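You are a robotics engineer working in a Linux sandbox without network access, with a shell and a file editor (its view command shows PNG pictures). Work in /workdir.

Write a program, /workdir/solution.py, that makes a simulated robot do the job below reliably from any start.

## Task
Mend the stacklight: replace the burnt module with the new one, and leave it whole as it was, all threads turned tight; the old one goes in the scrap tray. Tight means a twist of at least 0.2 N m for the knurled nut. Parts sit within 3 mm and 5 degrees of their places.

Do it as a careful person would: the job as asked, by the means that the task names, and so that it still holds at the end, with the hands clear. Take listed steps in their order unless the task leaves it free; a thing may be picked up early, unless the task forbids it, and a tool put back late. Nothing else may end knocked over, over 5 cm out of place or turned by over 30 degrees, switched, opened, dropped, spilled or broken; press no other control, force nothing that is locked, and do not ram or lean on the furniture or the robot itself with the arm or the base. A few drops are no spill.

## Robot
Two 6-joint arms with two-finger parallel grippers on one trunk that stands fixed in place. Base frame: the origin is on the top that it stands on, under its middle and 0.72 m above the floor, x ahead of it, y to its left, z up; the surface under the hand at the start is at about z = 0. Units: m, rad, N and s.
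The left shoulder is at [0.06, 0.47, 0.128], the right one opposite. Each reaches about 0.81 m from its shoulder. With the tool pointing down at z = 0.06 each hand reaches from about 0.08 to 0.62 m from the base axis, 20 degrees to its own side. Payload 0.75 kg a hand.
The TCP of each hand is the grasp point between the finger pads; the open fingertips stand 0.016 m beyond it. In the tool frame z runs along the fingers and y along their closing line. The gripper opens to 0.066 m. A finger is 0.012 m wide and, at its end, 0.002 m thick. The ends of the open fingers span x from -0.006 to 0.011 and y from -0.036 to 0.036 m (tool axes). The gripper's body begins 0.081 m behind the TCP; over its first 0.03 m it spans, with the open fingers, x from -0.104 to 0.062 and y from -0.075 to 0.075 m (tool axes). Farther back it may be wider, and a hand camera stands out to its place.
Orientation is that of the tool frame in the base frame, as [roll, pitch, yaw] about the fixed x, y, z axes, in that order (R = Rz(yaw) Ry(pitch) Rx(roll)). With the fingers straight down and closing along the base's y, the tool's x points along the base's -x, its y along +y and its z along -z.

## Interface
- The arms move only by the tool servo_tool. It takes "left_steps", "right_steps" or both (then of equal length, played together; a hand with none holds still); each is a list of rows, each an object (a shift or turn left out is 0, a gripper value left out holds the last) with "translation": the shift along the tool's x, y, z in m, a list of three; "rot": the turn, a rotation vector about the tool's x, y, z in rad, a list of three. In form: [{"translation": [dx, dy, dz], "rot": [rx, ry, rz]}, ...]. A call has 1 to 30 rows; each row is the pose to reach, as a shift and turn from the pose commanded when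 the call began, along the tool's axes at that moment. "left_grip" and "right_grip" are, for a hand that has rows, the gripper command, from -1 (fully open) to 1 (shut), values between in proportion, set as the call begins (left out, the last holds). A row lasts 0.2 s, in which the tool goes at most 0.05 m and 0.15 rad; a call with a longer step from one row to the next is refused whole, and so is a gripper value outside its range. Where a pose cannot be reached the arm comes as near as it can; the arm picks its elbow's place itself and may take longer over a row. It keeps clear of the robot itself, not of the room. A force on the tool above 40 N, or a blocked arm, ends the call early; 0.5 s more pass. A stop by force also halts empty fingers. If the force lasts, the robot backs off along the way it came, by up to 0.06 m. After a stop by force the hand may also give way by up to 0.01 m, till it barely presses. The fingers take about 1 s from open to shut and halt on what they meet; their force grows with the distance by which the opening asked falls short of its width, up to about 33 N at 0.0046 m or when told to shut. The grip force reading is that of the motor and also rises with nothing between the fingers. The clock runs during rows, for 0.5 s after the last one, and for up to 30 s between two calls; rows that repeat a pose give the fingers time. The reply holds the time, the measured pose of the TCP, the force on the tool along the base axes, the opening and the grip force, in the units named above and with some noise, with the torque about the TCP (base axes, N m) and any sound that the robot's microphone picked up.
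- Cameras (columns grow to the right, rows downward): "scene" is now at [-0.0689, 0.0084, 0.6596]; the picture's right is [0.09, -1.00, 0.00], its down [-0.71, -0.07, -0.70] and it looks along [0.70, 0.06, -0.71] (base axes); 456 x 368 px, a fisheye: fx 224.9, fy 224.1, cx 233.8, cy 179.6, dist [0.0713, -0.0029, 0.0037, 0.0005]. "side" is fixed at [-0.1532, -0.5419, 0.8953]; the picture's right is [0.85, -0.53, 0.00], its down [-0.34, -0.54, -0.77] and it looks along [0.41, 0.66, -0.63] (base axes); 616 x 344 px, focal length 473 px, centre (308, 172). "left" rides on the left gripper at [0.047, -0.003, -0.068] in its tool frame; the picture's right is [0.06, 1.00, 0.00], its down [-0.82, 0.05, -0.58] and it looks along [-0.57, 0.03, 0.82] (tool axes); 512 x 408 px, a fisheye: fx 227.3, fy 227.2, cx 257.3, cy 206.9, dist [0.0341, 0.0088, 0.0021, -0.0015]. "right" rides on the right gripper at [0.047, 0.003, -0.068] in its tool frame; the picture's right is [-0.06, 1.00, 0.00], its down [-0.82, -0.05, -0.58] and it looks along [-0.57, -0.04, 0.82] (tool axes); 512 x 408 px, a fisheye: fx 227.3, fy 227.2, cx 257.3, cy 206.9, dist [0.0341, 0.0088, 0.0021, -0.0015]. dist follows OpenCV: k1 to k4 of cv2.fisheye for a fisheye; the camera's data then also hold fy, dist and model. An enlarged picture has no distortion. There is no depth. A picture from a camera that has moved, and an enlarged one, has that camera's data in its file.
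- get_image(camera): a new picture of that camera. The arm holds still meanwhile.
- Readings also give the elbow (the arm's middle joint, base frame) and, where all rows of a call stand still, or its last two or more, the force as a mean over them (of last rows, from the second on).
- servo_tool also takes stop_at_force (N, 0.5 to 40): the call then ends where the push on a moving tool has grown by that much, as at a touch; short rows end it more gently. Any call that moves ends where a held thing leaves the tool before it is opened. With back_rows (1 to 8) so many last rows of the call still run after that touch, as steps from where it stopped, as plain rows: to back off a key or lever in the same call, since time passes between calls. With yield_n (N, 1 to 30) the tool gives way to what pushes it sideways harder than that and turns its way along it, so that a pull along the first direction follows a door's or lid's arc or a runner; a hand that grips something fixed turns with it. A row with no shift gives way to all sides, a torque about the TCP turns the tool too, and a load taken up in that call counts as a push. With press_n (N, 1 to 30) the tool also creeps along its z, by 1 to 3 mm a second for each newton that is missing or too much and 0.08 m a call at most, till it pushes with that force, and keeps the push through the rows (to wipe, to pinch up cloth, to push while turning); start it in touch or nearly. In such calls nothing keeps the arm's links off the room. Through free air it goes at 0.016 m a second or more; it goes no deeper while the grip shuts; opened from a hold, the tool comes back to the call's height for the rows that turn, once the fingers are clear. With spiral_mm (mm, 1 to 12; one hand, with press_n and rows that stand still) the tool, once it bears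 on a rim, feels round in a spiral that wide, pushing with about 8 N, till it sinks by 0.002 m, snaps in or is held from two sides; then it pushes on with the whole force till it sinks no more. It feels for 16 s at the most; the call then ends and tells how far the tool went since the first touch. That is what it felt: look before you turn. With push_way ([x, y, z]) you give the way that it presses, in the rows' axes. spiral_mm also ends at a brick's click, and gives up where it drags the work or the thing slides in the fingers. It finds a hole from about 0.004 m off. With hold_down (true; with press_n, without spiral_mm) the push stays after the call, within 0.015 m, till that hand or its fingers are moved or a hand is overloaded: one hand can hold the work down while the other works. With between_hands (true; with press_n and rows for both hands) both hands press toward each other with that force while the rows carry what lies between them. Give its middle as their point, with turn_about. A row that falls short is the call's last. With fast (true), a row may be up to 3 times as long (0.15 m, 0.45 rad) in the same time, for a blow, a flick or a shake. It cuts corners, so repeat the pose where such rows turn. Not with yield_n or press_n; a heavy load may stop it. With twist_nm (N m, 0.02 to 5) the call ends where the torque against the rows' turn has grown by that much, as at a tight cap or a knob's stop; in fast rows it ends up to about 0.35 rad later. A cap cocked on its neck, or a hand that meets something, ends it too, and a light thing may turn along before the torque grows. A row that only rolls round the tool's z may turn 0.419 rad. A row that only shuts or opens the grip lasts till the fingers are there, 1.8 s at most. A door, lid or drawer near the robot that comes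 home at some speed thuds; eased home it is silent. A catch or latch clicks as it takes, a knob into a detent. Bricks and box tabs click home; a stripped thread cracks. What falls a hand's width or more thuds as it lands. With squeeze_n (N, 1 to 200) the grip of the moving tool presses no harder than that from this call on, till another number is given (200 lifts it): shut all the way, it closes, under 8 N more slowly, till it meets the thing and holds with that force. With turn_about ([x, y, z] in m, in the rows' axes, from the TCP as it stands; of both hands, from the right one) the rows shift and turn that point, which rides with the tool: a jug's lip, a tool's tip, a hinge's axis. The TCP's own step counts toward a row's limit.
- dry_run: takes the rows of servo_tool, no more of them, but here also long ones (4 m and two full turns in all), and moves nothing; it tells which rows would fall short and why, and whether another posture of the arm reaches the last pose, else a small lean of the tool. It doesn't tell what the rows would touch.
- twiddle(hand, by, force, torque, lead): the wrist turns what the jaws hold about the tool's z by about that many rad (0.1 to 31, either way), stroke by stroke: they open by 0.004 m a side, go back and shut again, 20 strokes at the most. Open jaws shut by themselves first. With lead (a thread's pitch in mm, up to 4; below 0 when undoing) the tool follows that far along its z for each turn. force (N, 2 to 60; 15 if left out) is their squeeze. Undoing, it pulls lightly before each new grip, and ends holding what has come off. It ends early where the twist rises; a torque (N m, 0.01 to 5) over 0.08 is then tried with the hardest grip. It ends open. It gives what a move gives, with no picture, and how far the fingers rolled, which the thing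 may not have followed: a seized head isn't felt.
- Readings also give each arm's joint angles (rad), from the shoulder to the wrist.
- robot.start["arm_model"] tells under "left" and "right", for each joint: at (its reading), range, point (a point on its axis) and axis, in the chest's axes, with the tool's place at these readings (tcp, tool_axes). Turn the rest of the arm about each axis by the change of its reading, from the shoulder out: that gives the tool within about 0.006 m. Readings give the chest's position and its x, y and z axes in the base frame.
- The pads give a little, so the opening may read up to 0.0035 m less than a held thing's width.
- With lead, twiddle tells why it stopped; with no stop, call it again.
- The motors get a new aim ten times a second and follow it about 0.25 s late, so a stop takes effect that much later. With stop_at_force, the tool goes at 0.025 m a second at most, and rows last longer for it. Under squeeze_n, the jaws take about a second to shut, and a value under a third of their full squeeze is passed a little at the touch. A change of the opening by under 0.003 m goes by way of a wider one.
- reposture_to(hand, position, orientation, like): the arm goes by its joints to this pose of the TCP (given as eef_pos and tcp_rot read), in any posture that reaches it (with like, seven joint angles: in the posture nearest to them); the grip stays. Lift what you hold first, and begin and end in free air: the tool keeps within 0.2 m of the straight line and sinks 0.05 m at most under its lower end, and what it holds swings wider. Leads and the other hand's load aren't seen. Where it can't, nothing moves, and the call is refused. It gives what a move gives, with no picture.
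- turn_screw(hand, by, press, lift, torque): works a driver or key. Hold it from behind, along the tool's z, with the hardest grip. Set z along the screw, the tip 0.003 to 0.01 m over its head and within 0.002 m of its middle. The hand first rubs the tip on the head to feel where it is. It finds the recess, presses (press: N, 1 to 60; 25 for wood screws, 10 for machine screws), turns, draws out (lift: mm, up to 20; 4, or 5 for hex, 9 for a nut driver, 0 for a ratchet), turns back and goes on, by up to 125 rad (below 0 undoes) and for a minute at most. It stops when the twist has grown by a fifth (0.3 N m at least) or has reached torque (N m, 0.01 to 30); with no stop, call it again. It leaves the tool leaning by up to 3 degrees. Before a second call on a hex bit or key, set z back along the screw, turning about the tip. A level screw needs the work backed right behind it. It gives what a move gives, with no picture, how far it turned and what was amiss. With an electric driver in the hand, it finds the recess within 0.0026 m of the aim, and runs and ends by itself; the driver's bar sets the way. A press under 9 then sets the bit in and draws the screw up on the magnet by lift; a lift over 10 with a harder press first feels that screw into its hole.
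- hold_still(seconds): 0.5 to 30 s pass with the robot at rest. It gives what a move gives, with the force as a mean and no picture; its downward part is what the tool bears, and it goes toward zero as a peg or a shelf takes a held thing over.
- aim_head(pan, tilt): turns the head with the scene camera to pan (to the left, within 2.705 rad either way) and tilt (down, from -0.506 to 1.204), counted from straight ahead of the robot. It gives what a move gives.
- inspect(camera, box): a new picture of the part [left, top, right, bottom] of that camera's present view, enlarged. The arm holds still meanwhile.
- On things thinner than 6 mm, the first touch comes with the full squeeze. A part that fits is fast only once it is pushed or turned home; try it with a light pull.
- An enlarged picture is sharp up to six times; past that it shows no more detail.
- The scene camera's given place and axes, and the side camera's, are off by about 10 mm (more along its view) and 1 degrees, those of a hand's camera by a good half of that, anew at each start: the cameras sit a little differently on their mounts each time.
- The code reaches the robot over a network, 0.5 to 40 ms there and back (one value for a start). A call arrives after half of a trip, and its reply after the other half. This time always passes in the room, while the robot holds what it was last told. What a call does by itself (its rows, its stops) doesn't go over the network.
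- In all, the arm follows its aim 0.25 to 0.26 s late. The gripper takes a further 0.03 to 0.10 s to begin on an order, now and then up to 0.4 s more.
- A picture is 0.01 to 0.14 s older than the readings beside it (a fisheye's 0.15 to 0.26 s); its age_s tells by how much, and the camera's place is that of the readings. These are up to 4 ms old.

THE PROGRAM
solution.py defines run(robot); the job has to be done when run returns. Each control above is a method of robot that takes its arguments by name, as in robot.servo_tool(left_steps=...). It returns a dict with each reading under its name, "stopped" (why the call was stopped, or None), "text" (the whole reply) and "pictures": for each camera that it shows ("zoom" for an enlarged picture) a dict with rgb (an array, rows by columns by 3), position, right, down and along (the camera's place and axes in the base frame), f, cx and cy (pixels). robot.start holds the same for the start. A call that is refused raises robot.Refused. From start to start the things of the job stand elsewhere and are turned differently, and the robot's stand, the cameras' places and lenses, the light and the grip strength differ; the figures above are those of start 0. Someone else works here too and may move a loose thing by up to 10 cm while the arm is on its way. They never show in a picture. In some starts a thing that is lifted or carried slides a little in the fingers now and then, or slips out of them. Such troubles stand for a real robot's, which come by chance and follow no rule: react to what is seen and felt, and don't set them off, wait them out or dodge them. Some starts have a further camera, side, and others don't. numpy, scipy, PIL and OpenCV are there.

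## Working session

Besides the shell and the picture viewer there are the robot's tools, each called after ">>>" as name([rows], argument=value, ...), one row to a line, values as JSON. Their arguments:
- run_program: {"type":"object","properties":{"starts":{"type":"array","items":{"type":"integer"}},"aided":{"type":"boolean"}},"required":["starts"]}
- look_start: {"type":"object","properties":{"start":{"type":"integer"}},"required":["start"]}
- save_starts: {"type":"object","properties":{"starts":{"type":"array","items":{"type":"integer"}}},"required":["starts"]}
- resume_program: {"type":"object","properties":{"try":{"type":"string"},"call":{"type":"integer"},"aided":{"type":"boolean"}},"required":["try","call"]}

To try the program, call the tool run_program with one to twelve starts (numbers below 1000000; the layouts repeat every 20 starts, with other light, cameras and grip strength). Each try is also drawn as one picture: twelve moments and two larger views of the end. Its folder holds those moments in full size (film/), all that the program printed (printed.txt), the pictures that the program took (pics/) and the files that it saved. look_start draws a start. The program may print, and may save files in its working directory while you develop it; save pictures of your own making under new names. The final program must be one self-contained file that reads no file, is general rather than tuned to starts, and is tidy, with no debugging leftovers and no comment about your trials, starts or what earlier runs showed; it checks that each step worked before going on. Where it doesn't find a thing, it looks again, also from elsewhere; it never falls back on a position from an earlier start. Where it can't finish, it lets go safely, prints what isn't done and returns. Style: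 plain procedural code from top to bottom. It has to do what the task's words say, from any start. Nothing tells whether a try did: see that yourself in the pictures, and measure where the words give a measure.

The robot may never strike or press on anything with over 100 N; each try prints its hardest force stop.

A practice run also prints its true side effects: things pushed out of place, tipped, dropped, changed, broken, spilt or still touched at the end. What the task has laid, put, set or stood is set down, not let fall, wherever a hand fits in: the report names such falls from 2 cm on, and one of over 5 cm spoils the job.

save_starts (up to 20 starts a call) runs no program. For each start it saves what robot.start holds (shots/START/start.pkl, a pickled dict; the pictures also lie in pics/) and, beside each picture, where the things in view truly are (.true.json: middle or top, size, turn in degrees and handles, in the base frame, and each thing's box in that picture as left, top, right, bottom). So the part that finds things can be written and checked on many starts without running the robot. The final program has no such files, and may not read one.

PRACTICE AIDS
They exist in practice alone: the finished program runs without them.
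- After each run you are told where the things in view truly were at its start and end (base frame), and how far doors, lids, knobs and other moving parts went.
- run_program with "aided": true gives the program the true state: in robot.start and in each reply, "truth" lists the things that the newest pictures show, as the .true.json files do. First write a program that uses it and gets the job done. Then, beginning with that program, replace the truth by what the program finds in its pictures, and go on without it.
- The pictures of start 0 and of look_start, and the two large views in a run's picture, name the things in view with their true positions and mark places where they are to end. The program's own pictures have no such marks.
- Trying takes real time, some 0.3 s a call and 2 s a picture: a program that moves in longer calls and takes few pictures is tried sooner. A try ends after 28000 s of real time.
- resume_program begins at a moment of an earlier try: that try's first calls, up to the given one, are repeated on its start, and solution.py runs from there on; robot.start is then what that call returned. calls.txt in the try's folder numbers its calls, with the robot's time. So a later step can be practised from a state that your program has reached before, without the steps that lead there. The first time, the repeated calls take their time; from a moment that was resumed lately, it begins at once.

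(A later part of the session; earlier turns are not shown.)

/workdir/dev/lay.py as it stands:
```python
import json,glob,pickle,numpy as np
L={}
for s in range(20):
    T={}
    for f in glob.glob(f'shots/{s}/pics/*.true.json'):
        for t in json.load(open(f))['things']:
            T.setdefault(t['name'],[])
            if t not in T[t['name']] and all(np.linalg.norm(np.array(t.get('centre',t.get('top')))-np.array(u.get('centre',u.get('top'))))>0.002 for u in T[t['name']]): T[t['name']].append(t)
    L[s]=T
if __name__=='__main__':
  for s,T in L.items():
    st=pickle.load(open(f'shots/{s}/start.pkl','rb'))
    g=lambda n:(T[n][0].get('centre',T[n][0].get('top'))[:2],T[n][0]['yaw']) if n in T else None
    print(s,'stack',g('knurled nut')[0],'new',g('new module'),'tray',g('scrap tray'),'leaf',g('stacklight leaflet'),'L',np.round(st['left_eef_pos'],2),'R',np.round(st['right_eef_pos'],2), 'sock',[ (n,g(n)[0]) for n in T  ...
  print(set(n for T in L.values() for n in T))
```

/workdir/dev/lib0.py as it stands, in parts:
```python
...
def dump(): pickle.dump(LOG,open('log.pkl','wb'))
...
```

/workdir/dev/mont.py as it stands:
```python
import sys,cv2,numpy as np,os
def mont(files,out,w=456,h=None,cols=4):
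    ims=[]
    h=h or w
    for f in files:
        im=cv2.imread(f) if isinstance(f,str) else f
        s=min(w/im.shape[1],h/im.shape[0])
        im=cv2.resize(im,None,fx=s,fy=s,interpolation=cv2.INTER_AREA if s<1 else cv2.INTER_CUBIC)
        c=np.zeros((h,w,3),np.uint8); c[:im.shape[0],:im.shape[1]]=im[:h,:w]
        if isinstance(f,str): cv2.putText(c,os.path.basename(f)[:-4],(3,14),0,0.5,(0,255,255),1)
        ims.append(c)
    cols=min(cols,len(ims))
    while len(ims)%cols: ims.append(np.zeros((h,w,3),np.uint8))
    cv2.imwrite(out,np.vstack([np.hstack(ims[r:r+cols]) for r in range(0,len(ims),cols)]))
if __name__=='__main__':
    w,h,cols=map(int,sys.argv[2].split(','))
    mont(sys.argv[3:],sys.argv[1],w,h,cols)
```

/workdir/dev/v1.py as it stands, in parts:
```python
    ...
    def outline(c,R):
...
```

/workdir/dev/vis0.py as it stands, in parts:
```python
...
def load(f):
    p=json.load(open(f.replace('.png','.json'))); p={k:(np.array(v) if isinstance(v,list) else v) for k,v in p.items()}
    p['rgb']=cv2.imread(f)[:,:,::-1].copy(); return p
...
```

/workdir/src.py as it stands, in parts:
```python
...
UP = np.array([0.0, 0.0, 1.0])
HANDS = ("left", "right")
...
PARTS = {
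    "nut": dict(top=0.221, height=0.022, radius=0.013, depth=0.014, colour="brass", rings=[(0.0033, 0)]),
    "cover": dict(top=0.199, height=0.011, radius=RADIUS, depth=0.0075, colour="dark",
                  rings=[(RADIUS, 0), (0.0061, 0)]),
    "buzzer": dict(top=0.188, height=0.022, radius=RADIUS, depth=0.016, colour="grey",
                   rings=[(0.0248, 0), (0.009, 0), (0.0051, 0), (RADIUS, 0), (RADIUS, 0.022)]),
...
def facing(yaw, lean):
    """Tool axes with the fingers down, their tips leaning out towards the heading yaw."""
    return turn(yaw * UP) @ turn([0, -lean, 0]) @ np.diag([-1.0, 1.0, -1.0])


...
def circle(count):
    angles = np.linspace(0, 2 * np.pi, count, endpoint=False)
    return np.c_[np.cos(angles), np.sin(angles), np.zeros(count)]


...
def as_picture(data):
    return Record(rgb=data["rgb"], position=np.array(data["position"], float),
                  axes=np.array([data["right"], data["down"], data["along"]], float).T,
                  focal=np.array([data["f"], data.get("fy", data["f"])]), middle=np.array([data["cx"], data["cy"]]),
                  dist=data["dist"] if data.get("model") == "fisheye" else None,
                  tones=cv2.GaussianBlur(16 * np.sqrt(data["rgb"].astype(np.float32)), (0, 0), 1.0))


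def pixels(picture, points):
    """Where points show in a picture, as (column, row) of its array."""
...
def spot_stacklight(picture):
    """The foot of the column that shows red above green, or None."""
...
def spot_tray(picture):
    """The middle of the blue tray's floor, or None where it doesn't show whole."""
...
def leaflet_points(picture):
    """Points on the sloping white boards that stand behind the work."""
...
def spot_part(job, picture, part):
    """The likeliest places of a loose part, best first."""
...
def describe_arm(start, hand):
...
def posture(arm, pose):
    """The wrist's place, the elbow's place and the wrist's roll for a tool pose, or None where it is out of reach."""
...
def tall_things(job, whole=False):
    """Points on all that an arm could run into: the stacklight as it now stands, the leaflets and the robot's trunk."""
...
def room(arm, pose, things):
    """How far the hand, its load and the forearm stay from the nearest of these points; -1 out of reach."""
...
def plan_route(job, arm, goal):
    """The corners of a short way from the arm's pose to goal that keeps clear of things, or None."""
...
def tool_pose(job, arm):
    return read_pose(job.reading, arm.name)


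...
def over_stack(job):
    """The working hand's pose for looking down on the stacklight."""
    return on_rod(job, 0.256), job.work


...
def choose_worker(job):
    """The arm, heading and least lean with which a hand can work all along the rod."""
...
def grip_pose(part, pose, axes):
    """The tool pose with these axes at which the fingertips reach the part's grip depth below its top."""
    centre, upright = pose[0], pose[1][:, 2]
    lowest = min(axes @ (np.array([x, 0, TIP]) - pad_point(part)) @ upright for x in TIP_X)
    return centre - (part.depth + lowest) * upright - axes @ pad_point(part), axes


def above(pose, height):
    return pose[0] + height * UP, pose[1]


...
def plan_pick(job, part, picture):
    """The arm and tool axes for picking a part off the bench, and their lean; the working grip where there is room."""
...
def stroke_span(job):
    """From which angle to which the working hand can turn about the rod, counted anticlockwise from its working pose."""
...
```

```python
    """Turns the working hand anticlockwise about the rod, following the thread if asked. False where it was stopped."""
    arm, nut = job.worker, job.parts["nut"]
    position, axes = arm.aim
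    axis = job.upright[:, 2] if job.lean else -axes[:, 2]
    count = max(int(np.ceil(abs(angle) / min(step or 1, 0.14 if job.lean else 0.4))), 1)
    poses = []
    for turned in angle * np.arange(1, count + 1) / count:
        new = turn(turned * axis) @ axes
        poses.append((position + (axes - new) @ pad_point(nut) + follow * turned * PITCH / (2 * np.pi) * axis, new))
    return play(job, arm, poses, **options)


def hand_angle(job, span):
    """How far the working hand stands turned anticlockwise from its working pose."""
    closing, home = job.worker.aim[1][:, 1], job.work[:, 1]
    angle = np.arctan2(np.cross(home, closing) @ job.upright[:, 2], home @ closing)
    middle = np.mean(span)
    return middle + (angle - middle + np.pi) % (2 * np.pi) - np.pi


def regrip_nut(job, span, angle):
    """Lets go of the nut, turns the hand to that angle, centres it on the nut and grips. Gives how far the nut is out."""
    arm, nut = job.worker, job.parts["nut"]
    set_fingers(job, arm, 0.046 if job.lean else 0.038)
    spin_hand(job, angle - hand_angle(job, span))
    pose = look_at(job, arm, nut, (nut.pose[0], job.upright), (0.005, 0.004), 0.003)
    if pose is None:
        raise Setback("the nut does not show between the fingers")
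    nut.pose = pose
    position, axes = tool_pose(job, arm)
    off = grip_pose(nut, pose, axes)[0] - position
    if np.linalg.norm(off) > 0.0012:
        shift(job, arm, 0.8 * off)
    take_hold(job, arm, nut)
    return (pose[0] - job.nut_home) @ job.upright[:, 2]


def nut_comes_off(job):
    """Tries the gripped nut with a light pull."""
    arm, upright = job.worker, job.upright[:, 2]
    before, pull = tool_pose(job, arm)[0], 0.005 + slack(arm)
    shift(job, arm, pull * upright, 0.005)
    if (tool_pose(job, arm)[0] - before) @ upright > 0.0035:
        return True
    shift(job, arm, -pull * upright)
    return False


def unscrew(job):
    """Undoes the nut stroke by stroke and lifts it off."""
    nut, span = job.parts["nut"], stroke_span(job)
    reach_on_stack(job, nut)
    for _ in range(int(90 / (span[1] - span[0]))):
        out = regrip_nut(job, span, span[0])
        spin_hand(job, span[1] - span[0], follow=True)
        if out > 0.004:
            spin_hand(job, 0)
            if nut_comes_off(job):
                draw_off(job, nut)
                spin_hand(job, -hand_angle(job, span))
                return
    raise GiveUp("the nut does not come off")


def wrist_twist(job):
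    """The torque that the wrist gives clockwise about the fingers."""
    return float(-np.array(job.reading[job.worker.name + "_torque"]) @ tool_pose(job, job.worker)[1][:, 2])


def screw_tight(job):
    """Runs the nut down stroke by stroke and turns it tight."""
    arm, nut, span = job.worker, job.parts["nut"], stroke_span(job)
    reach_on_stack(job, nut)
    for _ in range(int(110 / (span[1] - span[0]))):
        out = regrip_nut(job, span, span[1])
        free = min(span[1] - span[0], (out - 0.0012) / PITCH * 2 * np.pi)
        print("out", out)
        if free > 0.3:
            spin_hand(job, -free, follow=True)
        while hand_angle(job, span) > span[0] + 0.15:
            spin_hand(job, -0.15, follow=True)
            print("twist", round(hand_angle(job, span), 2), job.reading[arm.name + "_joint angles"][6], round(wrist_twist(job), 3))
            if abs(wrist_twist(job)) > TIGHT:
                set_fingers(job, arm, 0.046)
                spin_hand(job, -hand_angle(job, span))
                let_go(job, arm, 0, 0.04)
                return
    raise GiveUp("the nut does not come tight")


# ---------------------------------------------------------------- the job

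def regain_footing(job, part):
    """After a setback: frees a hand that holds nothing sure, and finds out where the part in work now is."""
    for arm in job.arms.values():
        if arm.held is not None and grip_width(job, arm) > 2 * arm.held.radius - 0.008 and part.place == "hand":
            return
        if grip_width(job, arm) < OPENING - 0.004:
            set_fingers(job, arm, OPENING)
        height = over_stack(job)[0][2] if apart(arm.aim[0], job.foot) < 0.03 else 0.09
        if arm.aim[0][2] < height:
            shift(job, arm, (height - arm.aim[0][2]) * UP)
    if part.place in ("hand", "stack"):
        if part.place == "hand":
            part.pose = (job.worker.aim[0], np.eye(3))
        part.place = "stack"
        travel(job, job.worker, over_stack(job))
        if look_on_stack(job, part, (0.005, 0.009 if part.name == "nut" else 0.003)) is None:
            part.place = "bench"


def bring(job, part, goal):
    """Takes a part from wherever it is to the goal: "bench", "tray" or "stack"."""
    setbacks = 0
    while part.place != goal:
        try:
            arm = next((arm for arm in job.arms.values() if arm.held is part), None)
            if part.place == "stack" and part.name == "nut":
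                unscrew(job)
            elif part.place == "stack":
                take_off(job, part)
            elif arm is None:
                pick_up(job, part)
            elif goal == "tray":
                scrap(job, arm, part)
            elif goal == "stack" and arm is job.worker and part.lean == job.lean:
                thread_on(job, part)
            else:
                park(job, arm, part)
        except Setback as setback:
            print(f"Setback: {setback}.")
            setbacks += 1
            if setbacks > 6:
                raise GiveUp(str(setback)) from setback
            regain_footing(job, part)


def run(robot):
    parts = {name: Record(name=name, place="bench" if name == "new module" else "stack", pose=None, in_hand=None,
                          gripped=None, lean=0.0, **shape) for name, shape in PARTS.items()}
    job = Record(robot=robot, reading=robot.start, parts=parts, seats={}, scene_error=np.zeros(3),
                 arms={hand: describe_arm(robot.start, hand) for hand in HANDS})
    steps = [(name, "bench") for name in ("nut", "cover", "buzzer", "red module")] + [("burnt module", "tray")]
    steps += [(name, "stack") for name in ("new module", "red module", "buzzer", "cover", "nut")]
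    try:
        find_stacklight(job)
        while steps:
            bring(job, parts[steps[0][0]], steps[0][1])
            steps.pop(0)
        screw_tight(job)
        travel(job, job.worker, job.worker.home)
        print("The stacklight is mended.")
    except (GiveUp, Setback) as trouble:
        print(f"Stopped: {trouble}. Not done: {steps}")
```

```text
New file created successfully at /workdir/src.py
```

```bash
cd /workdir && cat > dev/debug.py <<'E'


# ================= development wrapper (not part of the final program)
import pickle as _pk, time as _time, traceback as _tb
np.set_printoptions(precision=4, suppress=True, linewidth=200)
_D = Record(job=None, fits=[], n=0, truth={}, moves=[], last=None)
_NAMES = {'nut': 'knurled nut', 'cover': 'stacklight cover', 'buzzer': 'buzzer module'}
def _t():
    return round(_D.job.reading['t'], 1) if _D.job else 0
class _Rob:
    def __init__(s, r): s.r = r; s.start = r.start; s.Refused = r.Refused
    def __getattr__(s, n):
        f = getattr(s.r, n)
        def g(**k):
            _D.n += 1
            r = f(**k)
            for t in r.get('truth', []) or []:
                _D.truth[t['name']] = t
            if n == 'servo_tool':
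                h = 'left' if 'left_steps' in k else 'right'
                extra = [l for l in r['text'].split('\n') if l and not l.startswith(('left_', 'right_', 'chest', 'head', 't:', 'stop'))]
                if r['stopped'] or extra: print(f'   [{_D.n}] t={r["t"]} STOP', r['stopped'], extra)
                _D.moves.append((_D.n, r['t'], h, len(k[h + '_steps']), k[h + '_steps'][-1], k.get(h + '_grip'), r[h + '_eef_pos'], r[h + '_tcp_rot'], r[h + '_force'], r[h + '_torque'], r[h + '_grip_width'], r[h + '_joint angles']))
            return r
        return g
_fit0 = fit_outline
def fit_outline(picture, outline, pose, span, tilt, spins=(0.0,)):
    out = _fit0(picture, outline, pose, span, tilt, spins)
    (c, R), q = out
    _D.last = (picture, c, R, q, pixels(picture, c + outline((picture.position - c) @ R)[0] @ R.T))
    return out
def _keep(tag, extra):
    picture, c, R, q, uv = _D.last
    d = {k: v for k, v in vars(picture).items() if k not in ('tones', 'rgb')}
    _D.fits.append(dict(n=_D.n, tag=tag, png=cv2.imencode('.png', picture.rgb)[1], pic=d, c=c, R=R, q=q, uv=uv, **extra))
_look0 = look_at
def look_at(job, arm, part, guess, span, tilt, more_rings=()):
    r = _look0(job, arm, part, guess, span, tilt, more_rings)
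    picture, c, R, q, uv = _D.last
    t = _D.truth.get(_NAMES.get(part.name, part.name)); s = ''
    if t and 'centre' in t:
        s = f"true {t['centre']} yaw {t['yaw']} tilt {t['tilt']} err {((c - t['centre'] - UP * part.height / 2) * 1e3).round(1)}"
    p, A = picture.tool
    print(f'   [{_D.n}] look {part.name} q={q:.2f} d={((c - guess[0]) * 1e3).round(1)} tilt={np.degrees(R[:2, 2]).round(1)} hand={((c - p) @ A * 1e3).round(1)} {s}')
    _keep(part.name, dict(guess=guess, span=span, tilt=tilt, more=more_rings, truth=t, held=arm.held is not None))
    return r
_cal0 = calibrate_camera
def calibrate_camera(job, arm):
    _cal0(job, arm); print('   camera', arm.name, (arm.camera_error * 1e3).round(1), round(_D.last[3], 2)); _keep('fingers', {})
_lower0 = lower
def lower(job, arm, point, goal, axis, *a, **k):
    n = _D.n; r = _lower0(job, arm, point, goal, axis, *a, **k); p, A = tool_pose(job, arm)
    print(f'   [{n + 1}-{_D.n}] lower lead={r * 1e3:.1f} off={((p + A @ point - goal) * 1e3).round(1)} F={job.reading[arm.name + "_force"]}')
    return r
def _wrap(name):
    f = globals()[name]
    def g(job, *a, **k):
        _D.job = job
        print(f'[{_D.n}] t={_t()} {name}', *[x.name for x in a if hasattr(x, 'name')], *[x for x in a if isinstance(x, str)])
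        r = f(job, *a, **k)
        if name in ('choose_worker',): print('   ->', r[0].name, np.degrees(r[1:]))
        if name in ('stroke_span', 'nut_comes_off'): print('   ->', r)
        if name == 'find_stacklight': print('   -> scene_error', job.scene_error, 'nut', job.nut_home)
        return r
    globals()[name] = g
for _n in ('find_stacklight', 'choose_worker', 'unscrew', 'stroke_span', 'nut_comes_off', 'take_off', 'park', 'scrap', 'pick_up', 'thread_on', 'screw_tight', 'regain_footing'):
    if _n in globals(): _wrap(_n)
_run0 = run
def run(robot):
    try:
        _run0(_Rob(robot))
    except Exception:
        print(_tb.format_exc()[-1500:])
    finally:
        _pk.dump((_D.fits, _D.moves), open('dbg.pkl', 'wb'))
        print('.' * 1700); print('END t', _t(), 'calls', _D.n)
E
cat > dev/fits.py <<'E'
import pickle,sys,cv2,numpy as np
from mont import mont
fits,moves=pickle.load(open(sys.argv[1]+'/dbg.pkl','rb'))
w,c=map(int,sys.argv[2].split(',')); sel=sys.argv[3:]; ims=[]
for f in fits:
    if sel and not any(s==str(f['n']) or (not s.isdigit() and s in f['tag']) for s in sel): continue
    im=cv2.imdecode(f['png'],1)[:,:,::-1].copy()
    for u in f['uv']:
        if np.all(abs(u)<5000): cv2.circle(im,tuple(np.round(u*16).astype(int)),18,(255,0,255),-1,cv2.LINE_AA,4)
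    cv2.putText(im,f"{f['n']} {f['tag']} {f['q']:.2f}",(4,22),0,0.8,(0,255,255),2); ims.append(im)
mont(ims,'dev/m.png',w,w,c)
E
cat > dev/moves.py <<'E'
import pickle,sys,numpy as np
from scipy.spatial.transform import Rotation as Rot
np.set_printoptions(precision=1,suppress=True,linewidth=200)
fits,moves=pickle.load(open(sys.argv[1]+'/dbg.pkl','rb')); a,b=int(sys.argv[2]),int(sys.argv[3]); last={}
for n,t,h,k,row,g,p,r,F,T,w,q in moves:
    R=Rot.from_euler('xyz',r).as_matrix(); p=np.array(p)
    if a<=n<=b and h in last:
        p0,R0=last[h]; print(n,f'{t:.1f}',h[0],k,'cmd',R0@row['translation']*1e3,'got',(p-p0)*1e3,'p',p*1e3,'F',np.array(F),'Tz %.2f'%(np.array(T)@R[:,2]),'q6',q[6],'w',w,'' if g is None else f'grip {g:.1f}')
    last[h]=p,R
E
cat > mk.sh <<'E'
#!/bin/sh
cd /workdir; cat src.py dev/debug.py > solution.py; python3 -c "import solution"
E
chmod +x mk.sh; sed -i "s/        print('.' \* 1700); print('END/        print('END/" dev/debug.py; ./mk.sh
cat > dev/t10.py <<'E'
import sys; sys.path.insert(0,'/workdir')
from src import *
import pickle,time
from lay import L
np.set_printoptions(precision=3,suppress=True,linewidth=200)
for s in range(20):
    st=pickle.load(open(f'shots/{s}/start.pkl','rb')); pic=as_picture(st['pictures']['scene']); T=L[s]
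    parts = {name: Record(name=name, place="bench" if name == "new module" else "stack", pose=None, in_hand=None,gripped=None, lean=0.0, **shape) for name, shape in PARTS.items()}
    job=Record(parts=parts,arms={h:describe_arm(st,h) for h in HANDS},upright=np.eye(3))
    foot=spot_stacklight(pic); true=np.array(T['knurled nut'][0]['centre'])*[1,1,0]; e=true-foot
    pic.position+=e; job.foot=true; job.leaflet=leaflet_points(pic); tray=spot_tray(pic); new=parts['new module']; new.pose=(true,np.eye(3))
    c=spot_part(job,pic,new); tn=np.array(T['new module'][0]['centre'])
    job.worker,job.yaw,job.lean=choose_worker(job); job.work=facing(job.yaw,job.lean); job.nut_home=true+0.221*UP
    sp=stroke_span(job)
    for n in ('nut','cover','buzzer','red module','burnt module'): parts[n].place='x'
    new.pose=(tn+0.016*UP,np.eye(3)); t=time.time(); o=plan_pick(job,new,pic); arm,axes,lean=o[0]; g=grip_pose(new,new.pose,axes)
    arm.aim=over_stack(job) if arm is job.worker else arm.home; t1=time.time()-t; t=time.time(); r=plan_route(job,arm,above(g,0.062))
    print(s,'e',(e*1e3)[:2].round(),'tray',None if tray is None else ((tray-T['scrap tray'][0].get('top',T['scrap tray'][0].get('centre')))*1e3)[:2].round(),'new',[((x-tn)*1e3)[:2].round() for x in c],job.worker.name,np.degrees([job.yaw,job.lean]),np.round(sp,1),'| pick',arm.name,round(np.degrees(lean)),'roll %.1f'%posture(arm,g).roll,'gap %.3f'%room(arm,g,tall_things(job)),'route',None if r is None else len(r),'%.1f %.1f'%(t1,time.time()-t))
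E
python3 dev/t10.py
```

```text
0 e [ 3. -1.] tray [3. 3.] new [array([2., 0.])] left [-60.   0.] [-2.7  2.8] | pick left 0 roll 0.3 gap 0.031 route 2 0.9 0.1
1 e [ -9. -15.] tray [6. 1.] new [array([-2., 10.])] left [-60.   0.] [-2.5  3. ] | pick left 35 roll -2.2 gap 0.030 route 2 0.5 0.1
2 e [-0. 11.] tray [4. 3.] new [array([-2., -2.])] left [-60.   0.] [-2.7  2.8] | pick right 35 roll 1.4 gap 0.029 route 1 0.7 0.1
3 e [-18.   2.] tray [ 0. -1.] new [array([-2.,  4.])] left [-60.   0.] [-2.7  2.8] | pick left 0 roll 1.6 gap 0.030 route 2 1.1 0.1
4 e [15.  8.] tray [3. 5.] new [array([-1.,  1.])] left [-60.   0.] [-2.7  2.8] | pick left 35 roll 2.2 gap 0.030 route 2 0.6 0.1
5 e [18. -9.] tray [3. 6.] new [array([3., 2.])] left [-60.   0.] [-2.5  3. ] | pick left 0 roll -0.0 gap 0.064 route 2 0.8 0.1
6 e [6. 5.] tray [2. 8.] new [array([-5.,  0.])] left [-60.   0.] [-2.7  2.8] | pick left 25 roll -1.5 gap 0.037 route 2 0.9 0.1
7 e [  9. -13.] tray [-2.  8.] new [array([-6.,  3.])] left [-60.   0.] [-2.7  2.8] | pick left 25 roll 1.2 gap 0.035 route 2 0.5 0.0
8 e [8. 6.] tray [7. 5.] new [array([4., 1.])] left [-30.   0.] [-3.   2.5] | pick left 0 roll -0.5 gap 0.048 route 2 0.6 0.1
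9 e [  2. -22.] tray [0. 2.] new [array([1., 8.])] right [60. 15.] [-1.2  1.2] | pick left 25 roll -1.8 gap 0.027 route 1 0.5 0.0
10 e [-4. 17.] tray [5. 1.] new [array([-9.,  1.])] left [-60.   0.] [-2.6  2.9] | pick left 35 roll 1.7 gap 0.028 route 1 0.5 0.0
11 e [  9. -34.] tray [5. 2.] new [array([9., 1.])] left [-60.   0.] [-2.7  2.8] | pick left 0 roll -0.3 gap 0.029 route 2 0.6 0.1
12 e [-6. 17.] tray [3. 3.] new [array([3., 5.])] left [-60.   0.] [-2.7  2.8] | pick left 25 roll 2.1 gap 0.037 route 2 0.6 0.1
13 e [-16.  -1.] tray [10. -4.] new [array([-5., -2.])] left [-60.   0.] [-2.6  2.9] | pick left -25 roll -0.4 gap 0.028 route 3 0.8 0.1
14 e [15.  8.] tray [-2. -4.] new [array([-6.,  1.])] left [-60.   0.] [-2.7  2.8] | pick left -35 roll -0.4 gap 0.034 route 3 0.7 0.1
15 e [-6.  7.] tray [-2.  4.] new [array([-1.,  3.])] left [-60.   0.] [-2.6  2.9] | pick left 35 roll 1.9 gap 0.030 route 3 0.5 0.1
16 e [17. -1.] tray [-1.  5.] new [array([-4.,  8.])] left [-60.   0.] [-2.6  2.9] | pick left 0 roll 0.0 gap 0.096 route 2 0.6 0.1
17 e [-9.  8.] tray [-0.  3.] new [array([3., 4.])] left [-60.   0.] [-2.7  2.8] | pick left 0 roll -1.3 gap 0.017 route 2 0.6 0.1
18 e [-12.   8.] tray [ 3. -4.] new [array([-6., -2.])] left [-60.   0.] [-2.7  2.8] | pick left 0 roll 1.3 gap 0.031 route 2 0.7 0.1
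19 e [-0. -8.] tray [4. 2.] new [array([1., 1.])] left [-60.   0.] [-2.6  2.9] | pick left 0 roll 0.0 gap 0.055 route 3 0.7 0.1
```

>>> run_program(starts=[0], aided=true)

```text
start 0: the program ran to its end; ended at 195 s after 167 calls; force stops 1, the hardest at 47 N; side effects: tw red is still touched; picture: runs/016_start0/film.png
truly, at the start (base frame, m): green module middle [0.266, 0.14, 0.086], turned -90.0 degrees; new module middle [0.15, 0.075, 0.016], turned 59.0 degrees; red module middle [0.266, 0.14, 0.15], turned -90.0 degrees; buzzer module middle [0.266, 0.14, 0.177], turned -90.0 degrees; stacklight cover middle [0.266, 0.14, 0.193], turned -90.0 degrees; knurled nut middle [0.266, 0.14, 0.21], turned -90.0 degrees; burnt module middle [0.266, 0.14, 0.118], turned -90.0 degrees; scrap tray top [0.341, -0.015, 0.004], turned -90.0 degrees; thumb nut middle [0.216, -0.43, 0.011], turned -90.0 degrees; flanged bush middle [0.241, -0.348, 0.018], turned -90.0 degrees; flanged bush middle [0.241, -0.292, 0.018], turned -90.0 degrees; ring gear middle [0.386, -0.27, 0.012], turned -90.0 degrees; gear set leaflet middle [0.615, -0.49, 0.133], turned -90.0 degrees; flanged bush middle [0.241, -0.236, 0.018], turned -90.0 degrees; flanged bush middle [0.241, -0.18, 0.018], turned -90.0 degrees; stacklight leaflet middle [0.559, 0.063, 0.133], turned -90.0 degrees
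truly, at the end (base frame, m): green module middle [0.266, 0.14, 0.086], turned -90.0 degrees; new module middle [0.15, 0.075, 0.016], turned 59.0 degrees; red module middle [0.266, 0.14, 0.248], turned -90.0 degrees; buzzer module middle [0.111, 0.187, 0.011], turned -113.0 degrees; stacklight cover middle [0.111, 0.187, 0.028], turned -113.0 degrees; knurled nut middle [0.167, 0.277, 0.011], turned 139.0 degrees; burnt module middle [0.266, 0.14, 0.118], turned -90.0 degrees; scrap tray top [0.341, -0.015, 0.004], turned -90.0 degrees; scrap tray middle [0.341, -0.015, 0.018], turned -90.0 degrees; thumb nut middle [0.216, -0.43, 0.011], turned -90.0 degrees; stacklight leaflet middle [0.559, 0.063, 0.133], turned -90.0 degrees; flanged bush middle [0.241, -0.348, 0.018], turned -90.0 degrees; socket middle [0.016, 0.08, 0.014], turned -96.0 degrees; flanged bush middle [0.241, -0.292, 0.018], turned -90.0 degrees; ring gear middle [0.386, -0.27, 0.012], turned -90.0 degrees; gear set leaflet middle [0.615, -0.49, 0.133], turned -90.0 degrees
0.187, 0.011] yaw -113.0 tilt 0 err [152.2 -45.5 156.6]
[150] t=180.3 take_off red module
   [151] t=181.6 STOP None ["left joints allow a turn about the tool's z of: [2.967, -2.967]"]
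   [152] look red module q=0.92 d=[-1.1 -0.1  3.3] tilt=[0.1 0.1] hand=[-2.1  1.9 85.9] true [0.266, 0.14, 0.15] yaw -90.0 tilt 0 err [-1.2 -1.4 -0.2]
   [153] t=183.4 STOP None ["left joints allow a turn about the tool's z of: [2.967, -2.967]"]
   [154] look red module q=0.91 d=[ 0.6  0.5 -2. ] tilt=[-0.   0.1] hand=[ 3.8  0.6 31.5] true [0.266, 0.14, 0.15] yaw -90.0 tilt 0 err [-0.6 -0.9 -2.2]
   [155] t=184.3 STOP None ["left joints allow a turn about the tool's z of: [2.967, -2.967]"]
   [156] t=185.0 STOP None ["left joints allow a turn about the tool's z of: [2.967, -2.967]"]
   [157] t=185.8 STOP None ["left joints allow a turn about the tool's z of: [2.967, -2.967]"]
   [158] t=186.5 STOP None ["left joints allow a turn about the tool's z of: [2.967, -2.967]"]
   [159] t=187.2 STOP None ["left joints allow a turn about the tool's z of: [2.967, -2.967]"]
   [160] t=187.9 STOP None ["left joints allow a turn about the tool's z of: [2.967, -2.967]"]
   [161] t=188.6 STOP None ["left joints allow a turn about the tool's z of: [2.967, -2.967]"]
   [162] t=189.3 STOP None ["left joints allow a turn about the tool's z of: [2.967, -2.967]"]
   [163] t=190.1 STOP None ["left joints allow a turn about the tool's z of: [2.967, -2.967]"]
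   [155-163] lower lead=0.0 off=[ 0.1 -0.  -0.3] F=[-0.2, -0.3, 4.6]
   [164] t=191.5 STOP None ["left joints allow a turn about the tool's z of: [2.967, -2.967]"]
   [165] t=194.2 STOP None ["left joints allow a turn about the tool's z of: [2.967, -2.967]"]
   [166] look red module q=0.86 d=[-0.6 -0.6  3.2] tilt=[ 0.5 -0.8] hand=[ 2.   0.1 -7.4] true [0.266, 0.14, 0.248] yaw -90.0 tilt 1 err [-0.4 -1.8 -0.1]
[166] t=194.2 park left red module
Traceback (most recent call last):
  File "solution.py", line 1259, in run
    _run0(_Rob(robot))
    ~~~~~^^^^^^^^^^^^^
  File "solution.py", line 1182, in run
    bring(job, parts[steps[0][0]], steps[0][1])
    ~~~~~^^^^^^^^^^^^^^^^^^^^^^^^^^^^^^^^^^^^^^
  File "solution.py", line 1163, in bring
    park(job, arm, part)
    ~~~~^^^^^^^^^^^^^^^^
  File "solution.py", line 1248, in g
    r = f(job, *a, **k)
  File "solution.py", line 837, in park
    cost[apart(GRID, other.pose[0]) < 0.085] = np.inf
                     ~~~~~~~~~~^^^
TypeError: 'NoneType' object is not subscriptable

END t 194.2 calls 167
```

```bash
cd /workdir && sed -i "s/'t:', 'stop'))\]/'t:', 'stop', 'left joints', 'right joints'))]/" dev/debug.py && grep -v "STOP None" runs/016_start0/printed.txt | head -62 | cut -c1-200; wc -l src.py; python3 dev/fits.py runs/016_start0 320,6
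```

```text
[0] t=0.0 find_stacklight
[6] t=3.5 choose_worker
   -> left [-60.   0.]
   camera left [ 5.  -1.4  2.4] 0.98
   [9] look nut q=0.97 d=[ 4.9 -2.1  0.6] tilt=[-0.3  0. ] hand=[-5.6  2.8 52.8] true [0.266, 0.14, 0.21] yaw -90.0 tilt 0 err [-1.1 -1.1  0.6]
   [11] look nut q=0.86 d=[ 1.4 -2.1 -4.1] tilt=[-0.2  0.2] hand=[-0.   2.5 43.4] true [0.266, 0.14, 0.21] yaw -90.0 tilt 0 err [ 0.3 -3.3 -3.5]
   [13] look nut q=0.86 d=[-0.5  1.8 -0.1] tilt=[-0.2 -0.2] hand=[ 2.   0.8 23.4] true [0.266, 0.14, 0.21] yaw -90.0 tilt 0 err [-0.2 -1.5 -3.5]
   -> scene_error [ 0.0088 -0.0025  0.    ] nut [0.2658 0.1385 0.2175]
[13] t=15.3 unscrew
[13] t=15.3 stroke_span
   -> [-2.700000000000001, 2.800000000000001]
   [15] look nut q=0.80 d=[-0.2  0.9  6.6] tilt=[-0.1 -0.7] hand=[ 0.1 -0.  25.8] true [0.266, 0.14, 0.21] yaw -90.0 tilt 0 err [-0.3 -0.6  3.1]
   [17] look nut q=0.85 d=[-1.4 -0.2 -1.8] tilt=[-1.   1.8] hand=[ 0.6 -0.4 29. ] true [0.266, 0.14, 0.21] yaw -90.0 tilt 0 err [-1.7 -0.8  1.3]
   [18-24] lower lead=0.0 off=[-0.2 -0.4  0.3] F=[3.4, -6.3, 3.4]
   [27] look nut q=0.79 d=[-0.5  2.1 -2.1] tilt=[-0.2 -0.1] hand=[-0.6 -1.7  3.6] true [0.266, 0.14, 0.21] yaw -90.0 tilt 0 err [-2.3  1.3 -0.8]
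   [33] look nut q=0.62 d=[ 0.2 -0.8  2.2] tilt=[-0.1 -0.9] hand=[ 2.2  0.7 -1. ] true [0.266, 0.14, 0.211] yaw -135.0 tilt 0 err [-2.1  0.4  0.4]
[37] t=43.9 nut_comes_off
   -> False
   [42] look nut q=0.69 d=[0.2 0.1 1. ] tilt=[-0.1 -1.4] hand=[ 1.2 -0.4  2.8] true [0.266, 0.14, 0.212] yaw 178.0 tilt 0 err [-1.9  0.5  0.4]
[45] t=55.8 nut_comes_off
   -> False
   [50] look nut q=0.78 d=[-1.2  0.3 -0.3] tilt=[-0.1 -0.2] hand=[ 0.3 -0.5  2.7] true [0.266, 0.14, 0.212] yaw 132.0 tilt 0 err [-3.1  0.8  0. ]
[54] t=68.5 nut_comes_off
   -> False
   [59] look nut q=0.75 d=[ 0.5 -0.   0.4] tilt=[-0.2 -0.1] hand=[ 1.5 -0.6  3.1] true [0.266, 0.14, 0.213] yaw 87.0 tilt 0 err [-2.6  0.8 -0.5]
[62] t=80.1 nut_comes_off
   -> False
   [67] look nut q=0.67 d=[ 1.4 -0.6  2.8] tilt=[0.5 0.6] hand=[2.4 0.  1.5] true [0.266, 0.14, 0.214] yaw 40.0 tilt 0 err [-1.2  0.1  1.2]
[71] t=92.6 nut_comes_off
   -> False
   [76] look nut q=0.78 d=[-1.5  0.8 -0.7] tilt=[-0.2 -0.2] hand=[1.1 0.7 3.1] true [0.266, 0.14, 0.215] yaw -3.0 tilt 0 err [-2.7  1.  -0.4]
[79] t=104.5 nut_comes_off
   -> True
   [82] look nut q=0.72 d=[-0.5 -0.4 -0.3] tilt=[-0.5  1. ] hand=[1.2 0.1 3.3] true [0.266, 0.137, 0.252] yaw -49.0 tilt 1 err [-1.4  2.4 -0.4]
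[83] t=109.9 park left nut
   [86] look nut q=0.71 d=[-0.7 -0.4 -0.3] tilt=[-0.4 -0.5] hand=[1.1 0.1 3.7] true [0.168, 0.278, 0.07] yaw 143.0 tilt 0 err [-0.6 -2.3 -0.3]
   [88-97] lower lead=4.5 off=[ 1.4 -2.2 16.6] F=[-3.1, 5.8, 26.0]
[99] t=125.3 take_off cover
   [101] look cover q=0.81 d=[ 1.4 -3.4  4.4] tilt=[-0.1  0.4] hand=[-4.8  2.1 52.5] true [0.266, 0.14, 0.194] yaw -90.0 tilt 0 err [ 1.3 -4.8  0.4]
   [103] look cover q=0.80 d=[-1.1  2.8 -4.9] tilt=[-0.1  0.4] hand=[ 6.6 -0.3 33.9] true [0.266, 0.14, 0.194] yaw -90.0 tilt 0 err [ 0.2 -2.  -4.5]
   [104-108] lower lead=0.0 off=[-0.1 -0.1  0. ] F=[5.0, -7.7, 3.1]
   [111] look cover q=0.88 d=[-1.   0.5  3.5] tilt=[-0.2 -0.3] hand=[3.2 0.  4.9] true [0.264, 0.142, 0.242] yaw -90.0 tilt 0 err [-0.2 -1.7 -0.1]
[111] t=136.8 park left cover
   [114] look cover q=0.84 d=[-0.8 -0.2  0.7] tilt=[-0.7 -0.9] hand=[ 3.7 -0.   4.1] true [0.113, 0.19, 0.069] yaw -110.0 tilt 1 err [-0.8 -1.7  0.2]
   [116-121] lower lead=10.3 off=[ 1.  -5.1 34.6] F=[0.5, 7.0, 38.6]
Setback: the cover did not come to stand where it should.
[122] t=148.2 regain_footing cover
[122] t=148.2 park left cover
   [125] look cover q=0.93 d=[-1.  -0.1  7. ] tilt=[ 0.4 -0.4] hand=[ 4.4  0.1 -2.9] true [0.34, 0.267, 0.077] yaw -67.0 tilt 0 err [ 0.3 -1.4 -0.5]
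   [127-131] lower lead=11.6 off=[ 3.5 -3.7 37.9] F=[-4.4, 2.0, 33.7]
Setback: the cover did not come to stand where it should.
[132] t=160.4 regain_footing cover
[132] t=160.4 park left cover
   [135] look cover q=0.88 d=[-1.5  0.2  3.4] tilt=[-0.7 -0.7] hand=[ 5.  -0.3 -6.3] true [0.112, 0.191, 0.071] yaw -112.0 tilt 1 err [-1.7 -2.1  0.3]
   [144] t=173.3 STOP stopped in row 1 (left hand): the force on the tool passed its limit at 47 N (the readings are from after the stop); the commanded pose is now the measured one ["left joints allo
   [137-144] lower lead=0.1 off=[ 1.8 -6.3 32.1] F=[0.7, -2.1, 5.7]
[146] t=175.9 take_off buzzer
   [148] look buzzer q=0.44 d=[-0.3  0.2 -4. ] tilt=[-0.1  0. ] hand=[-2.6  2.7 70.8] true [0.111, 0.187, 0.011] yaw -113.0 tilt 0 err [154.6 -48.2 158.4]
Setback: the buzzer does not show on top of the stacklight.
[148] t=179.2 regain_footing buzzer
   [150] look buzzer q=0.43 d=[-2.7  3.  -5.9] tilt=[ 2.1 -0.2] hand=[ 1.3  2.  73. ] true [0.111, 0.187, 0.011] yaw -113.0 tilt 0 err [152.2 -45.5 156.6]
[150] t=180.3 take_off red module
1188 src.py
```

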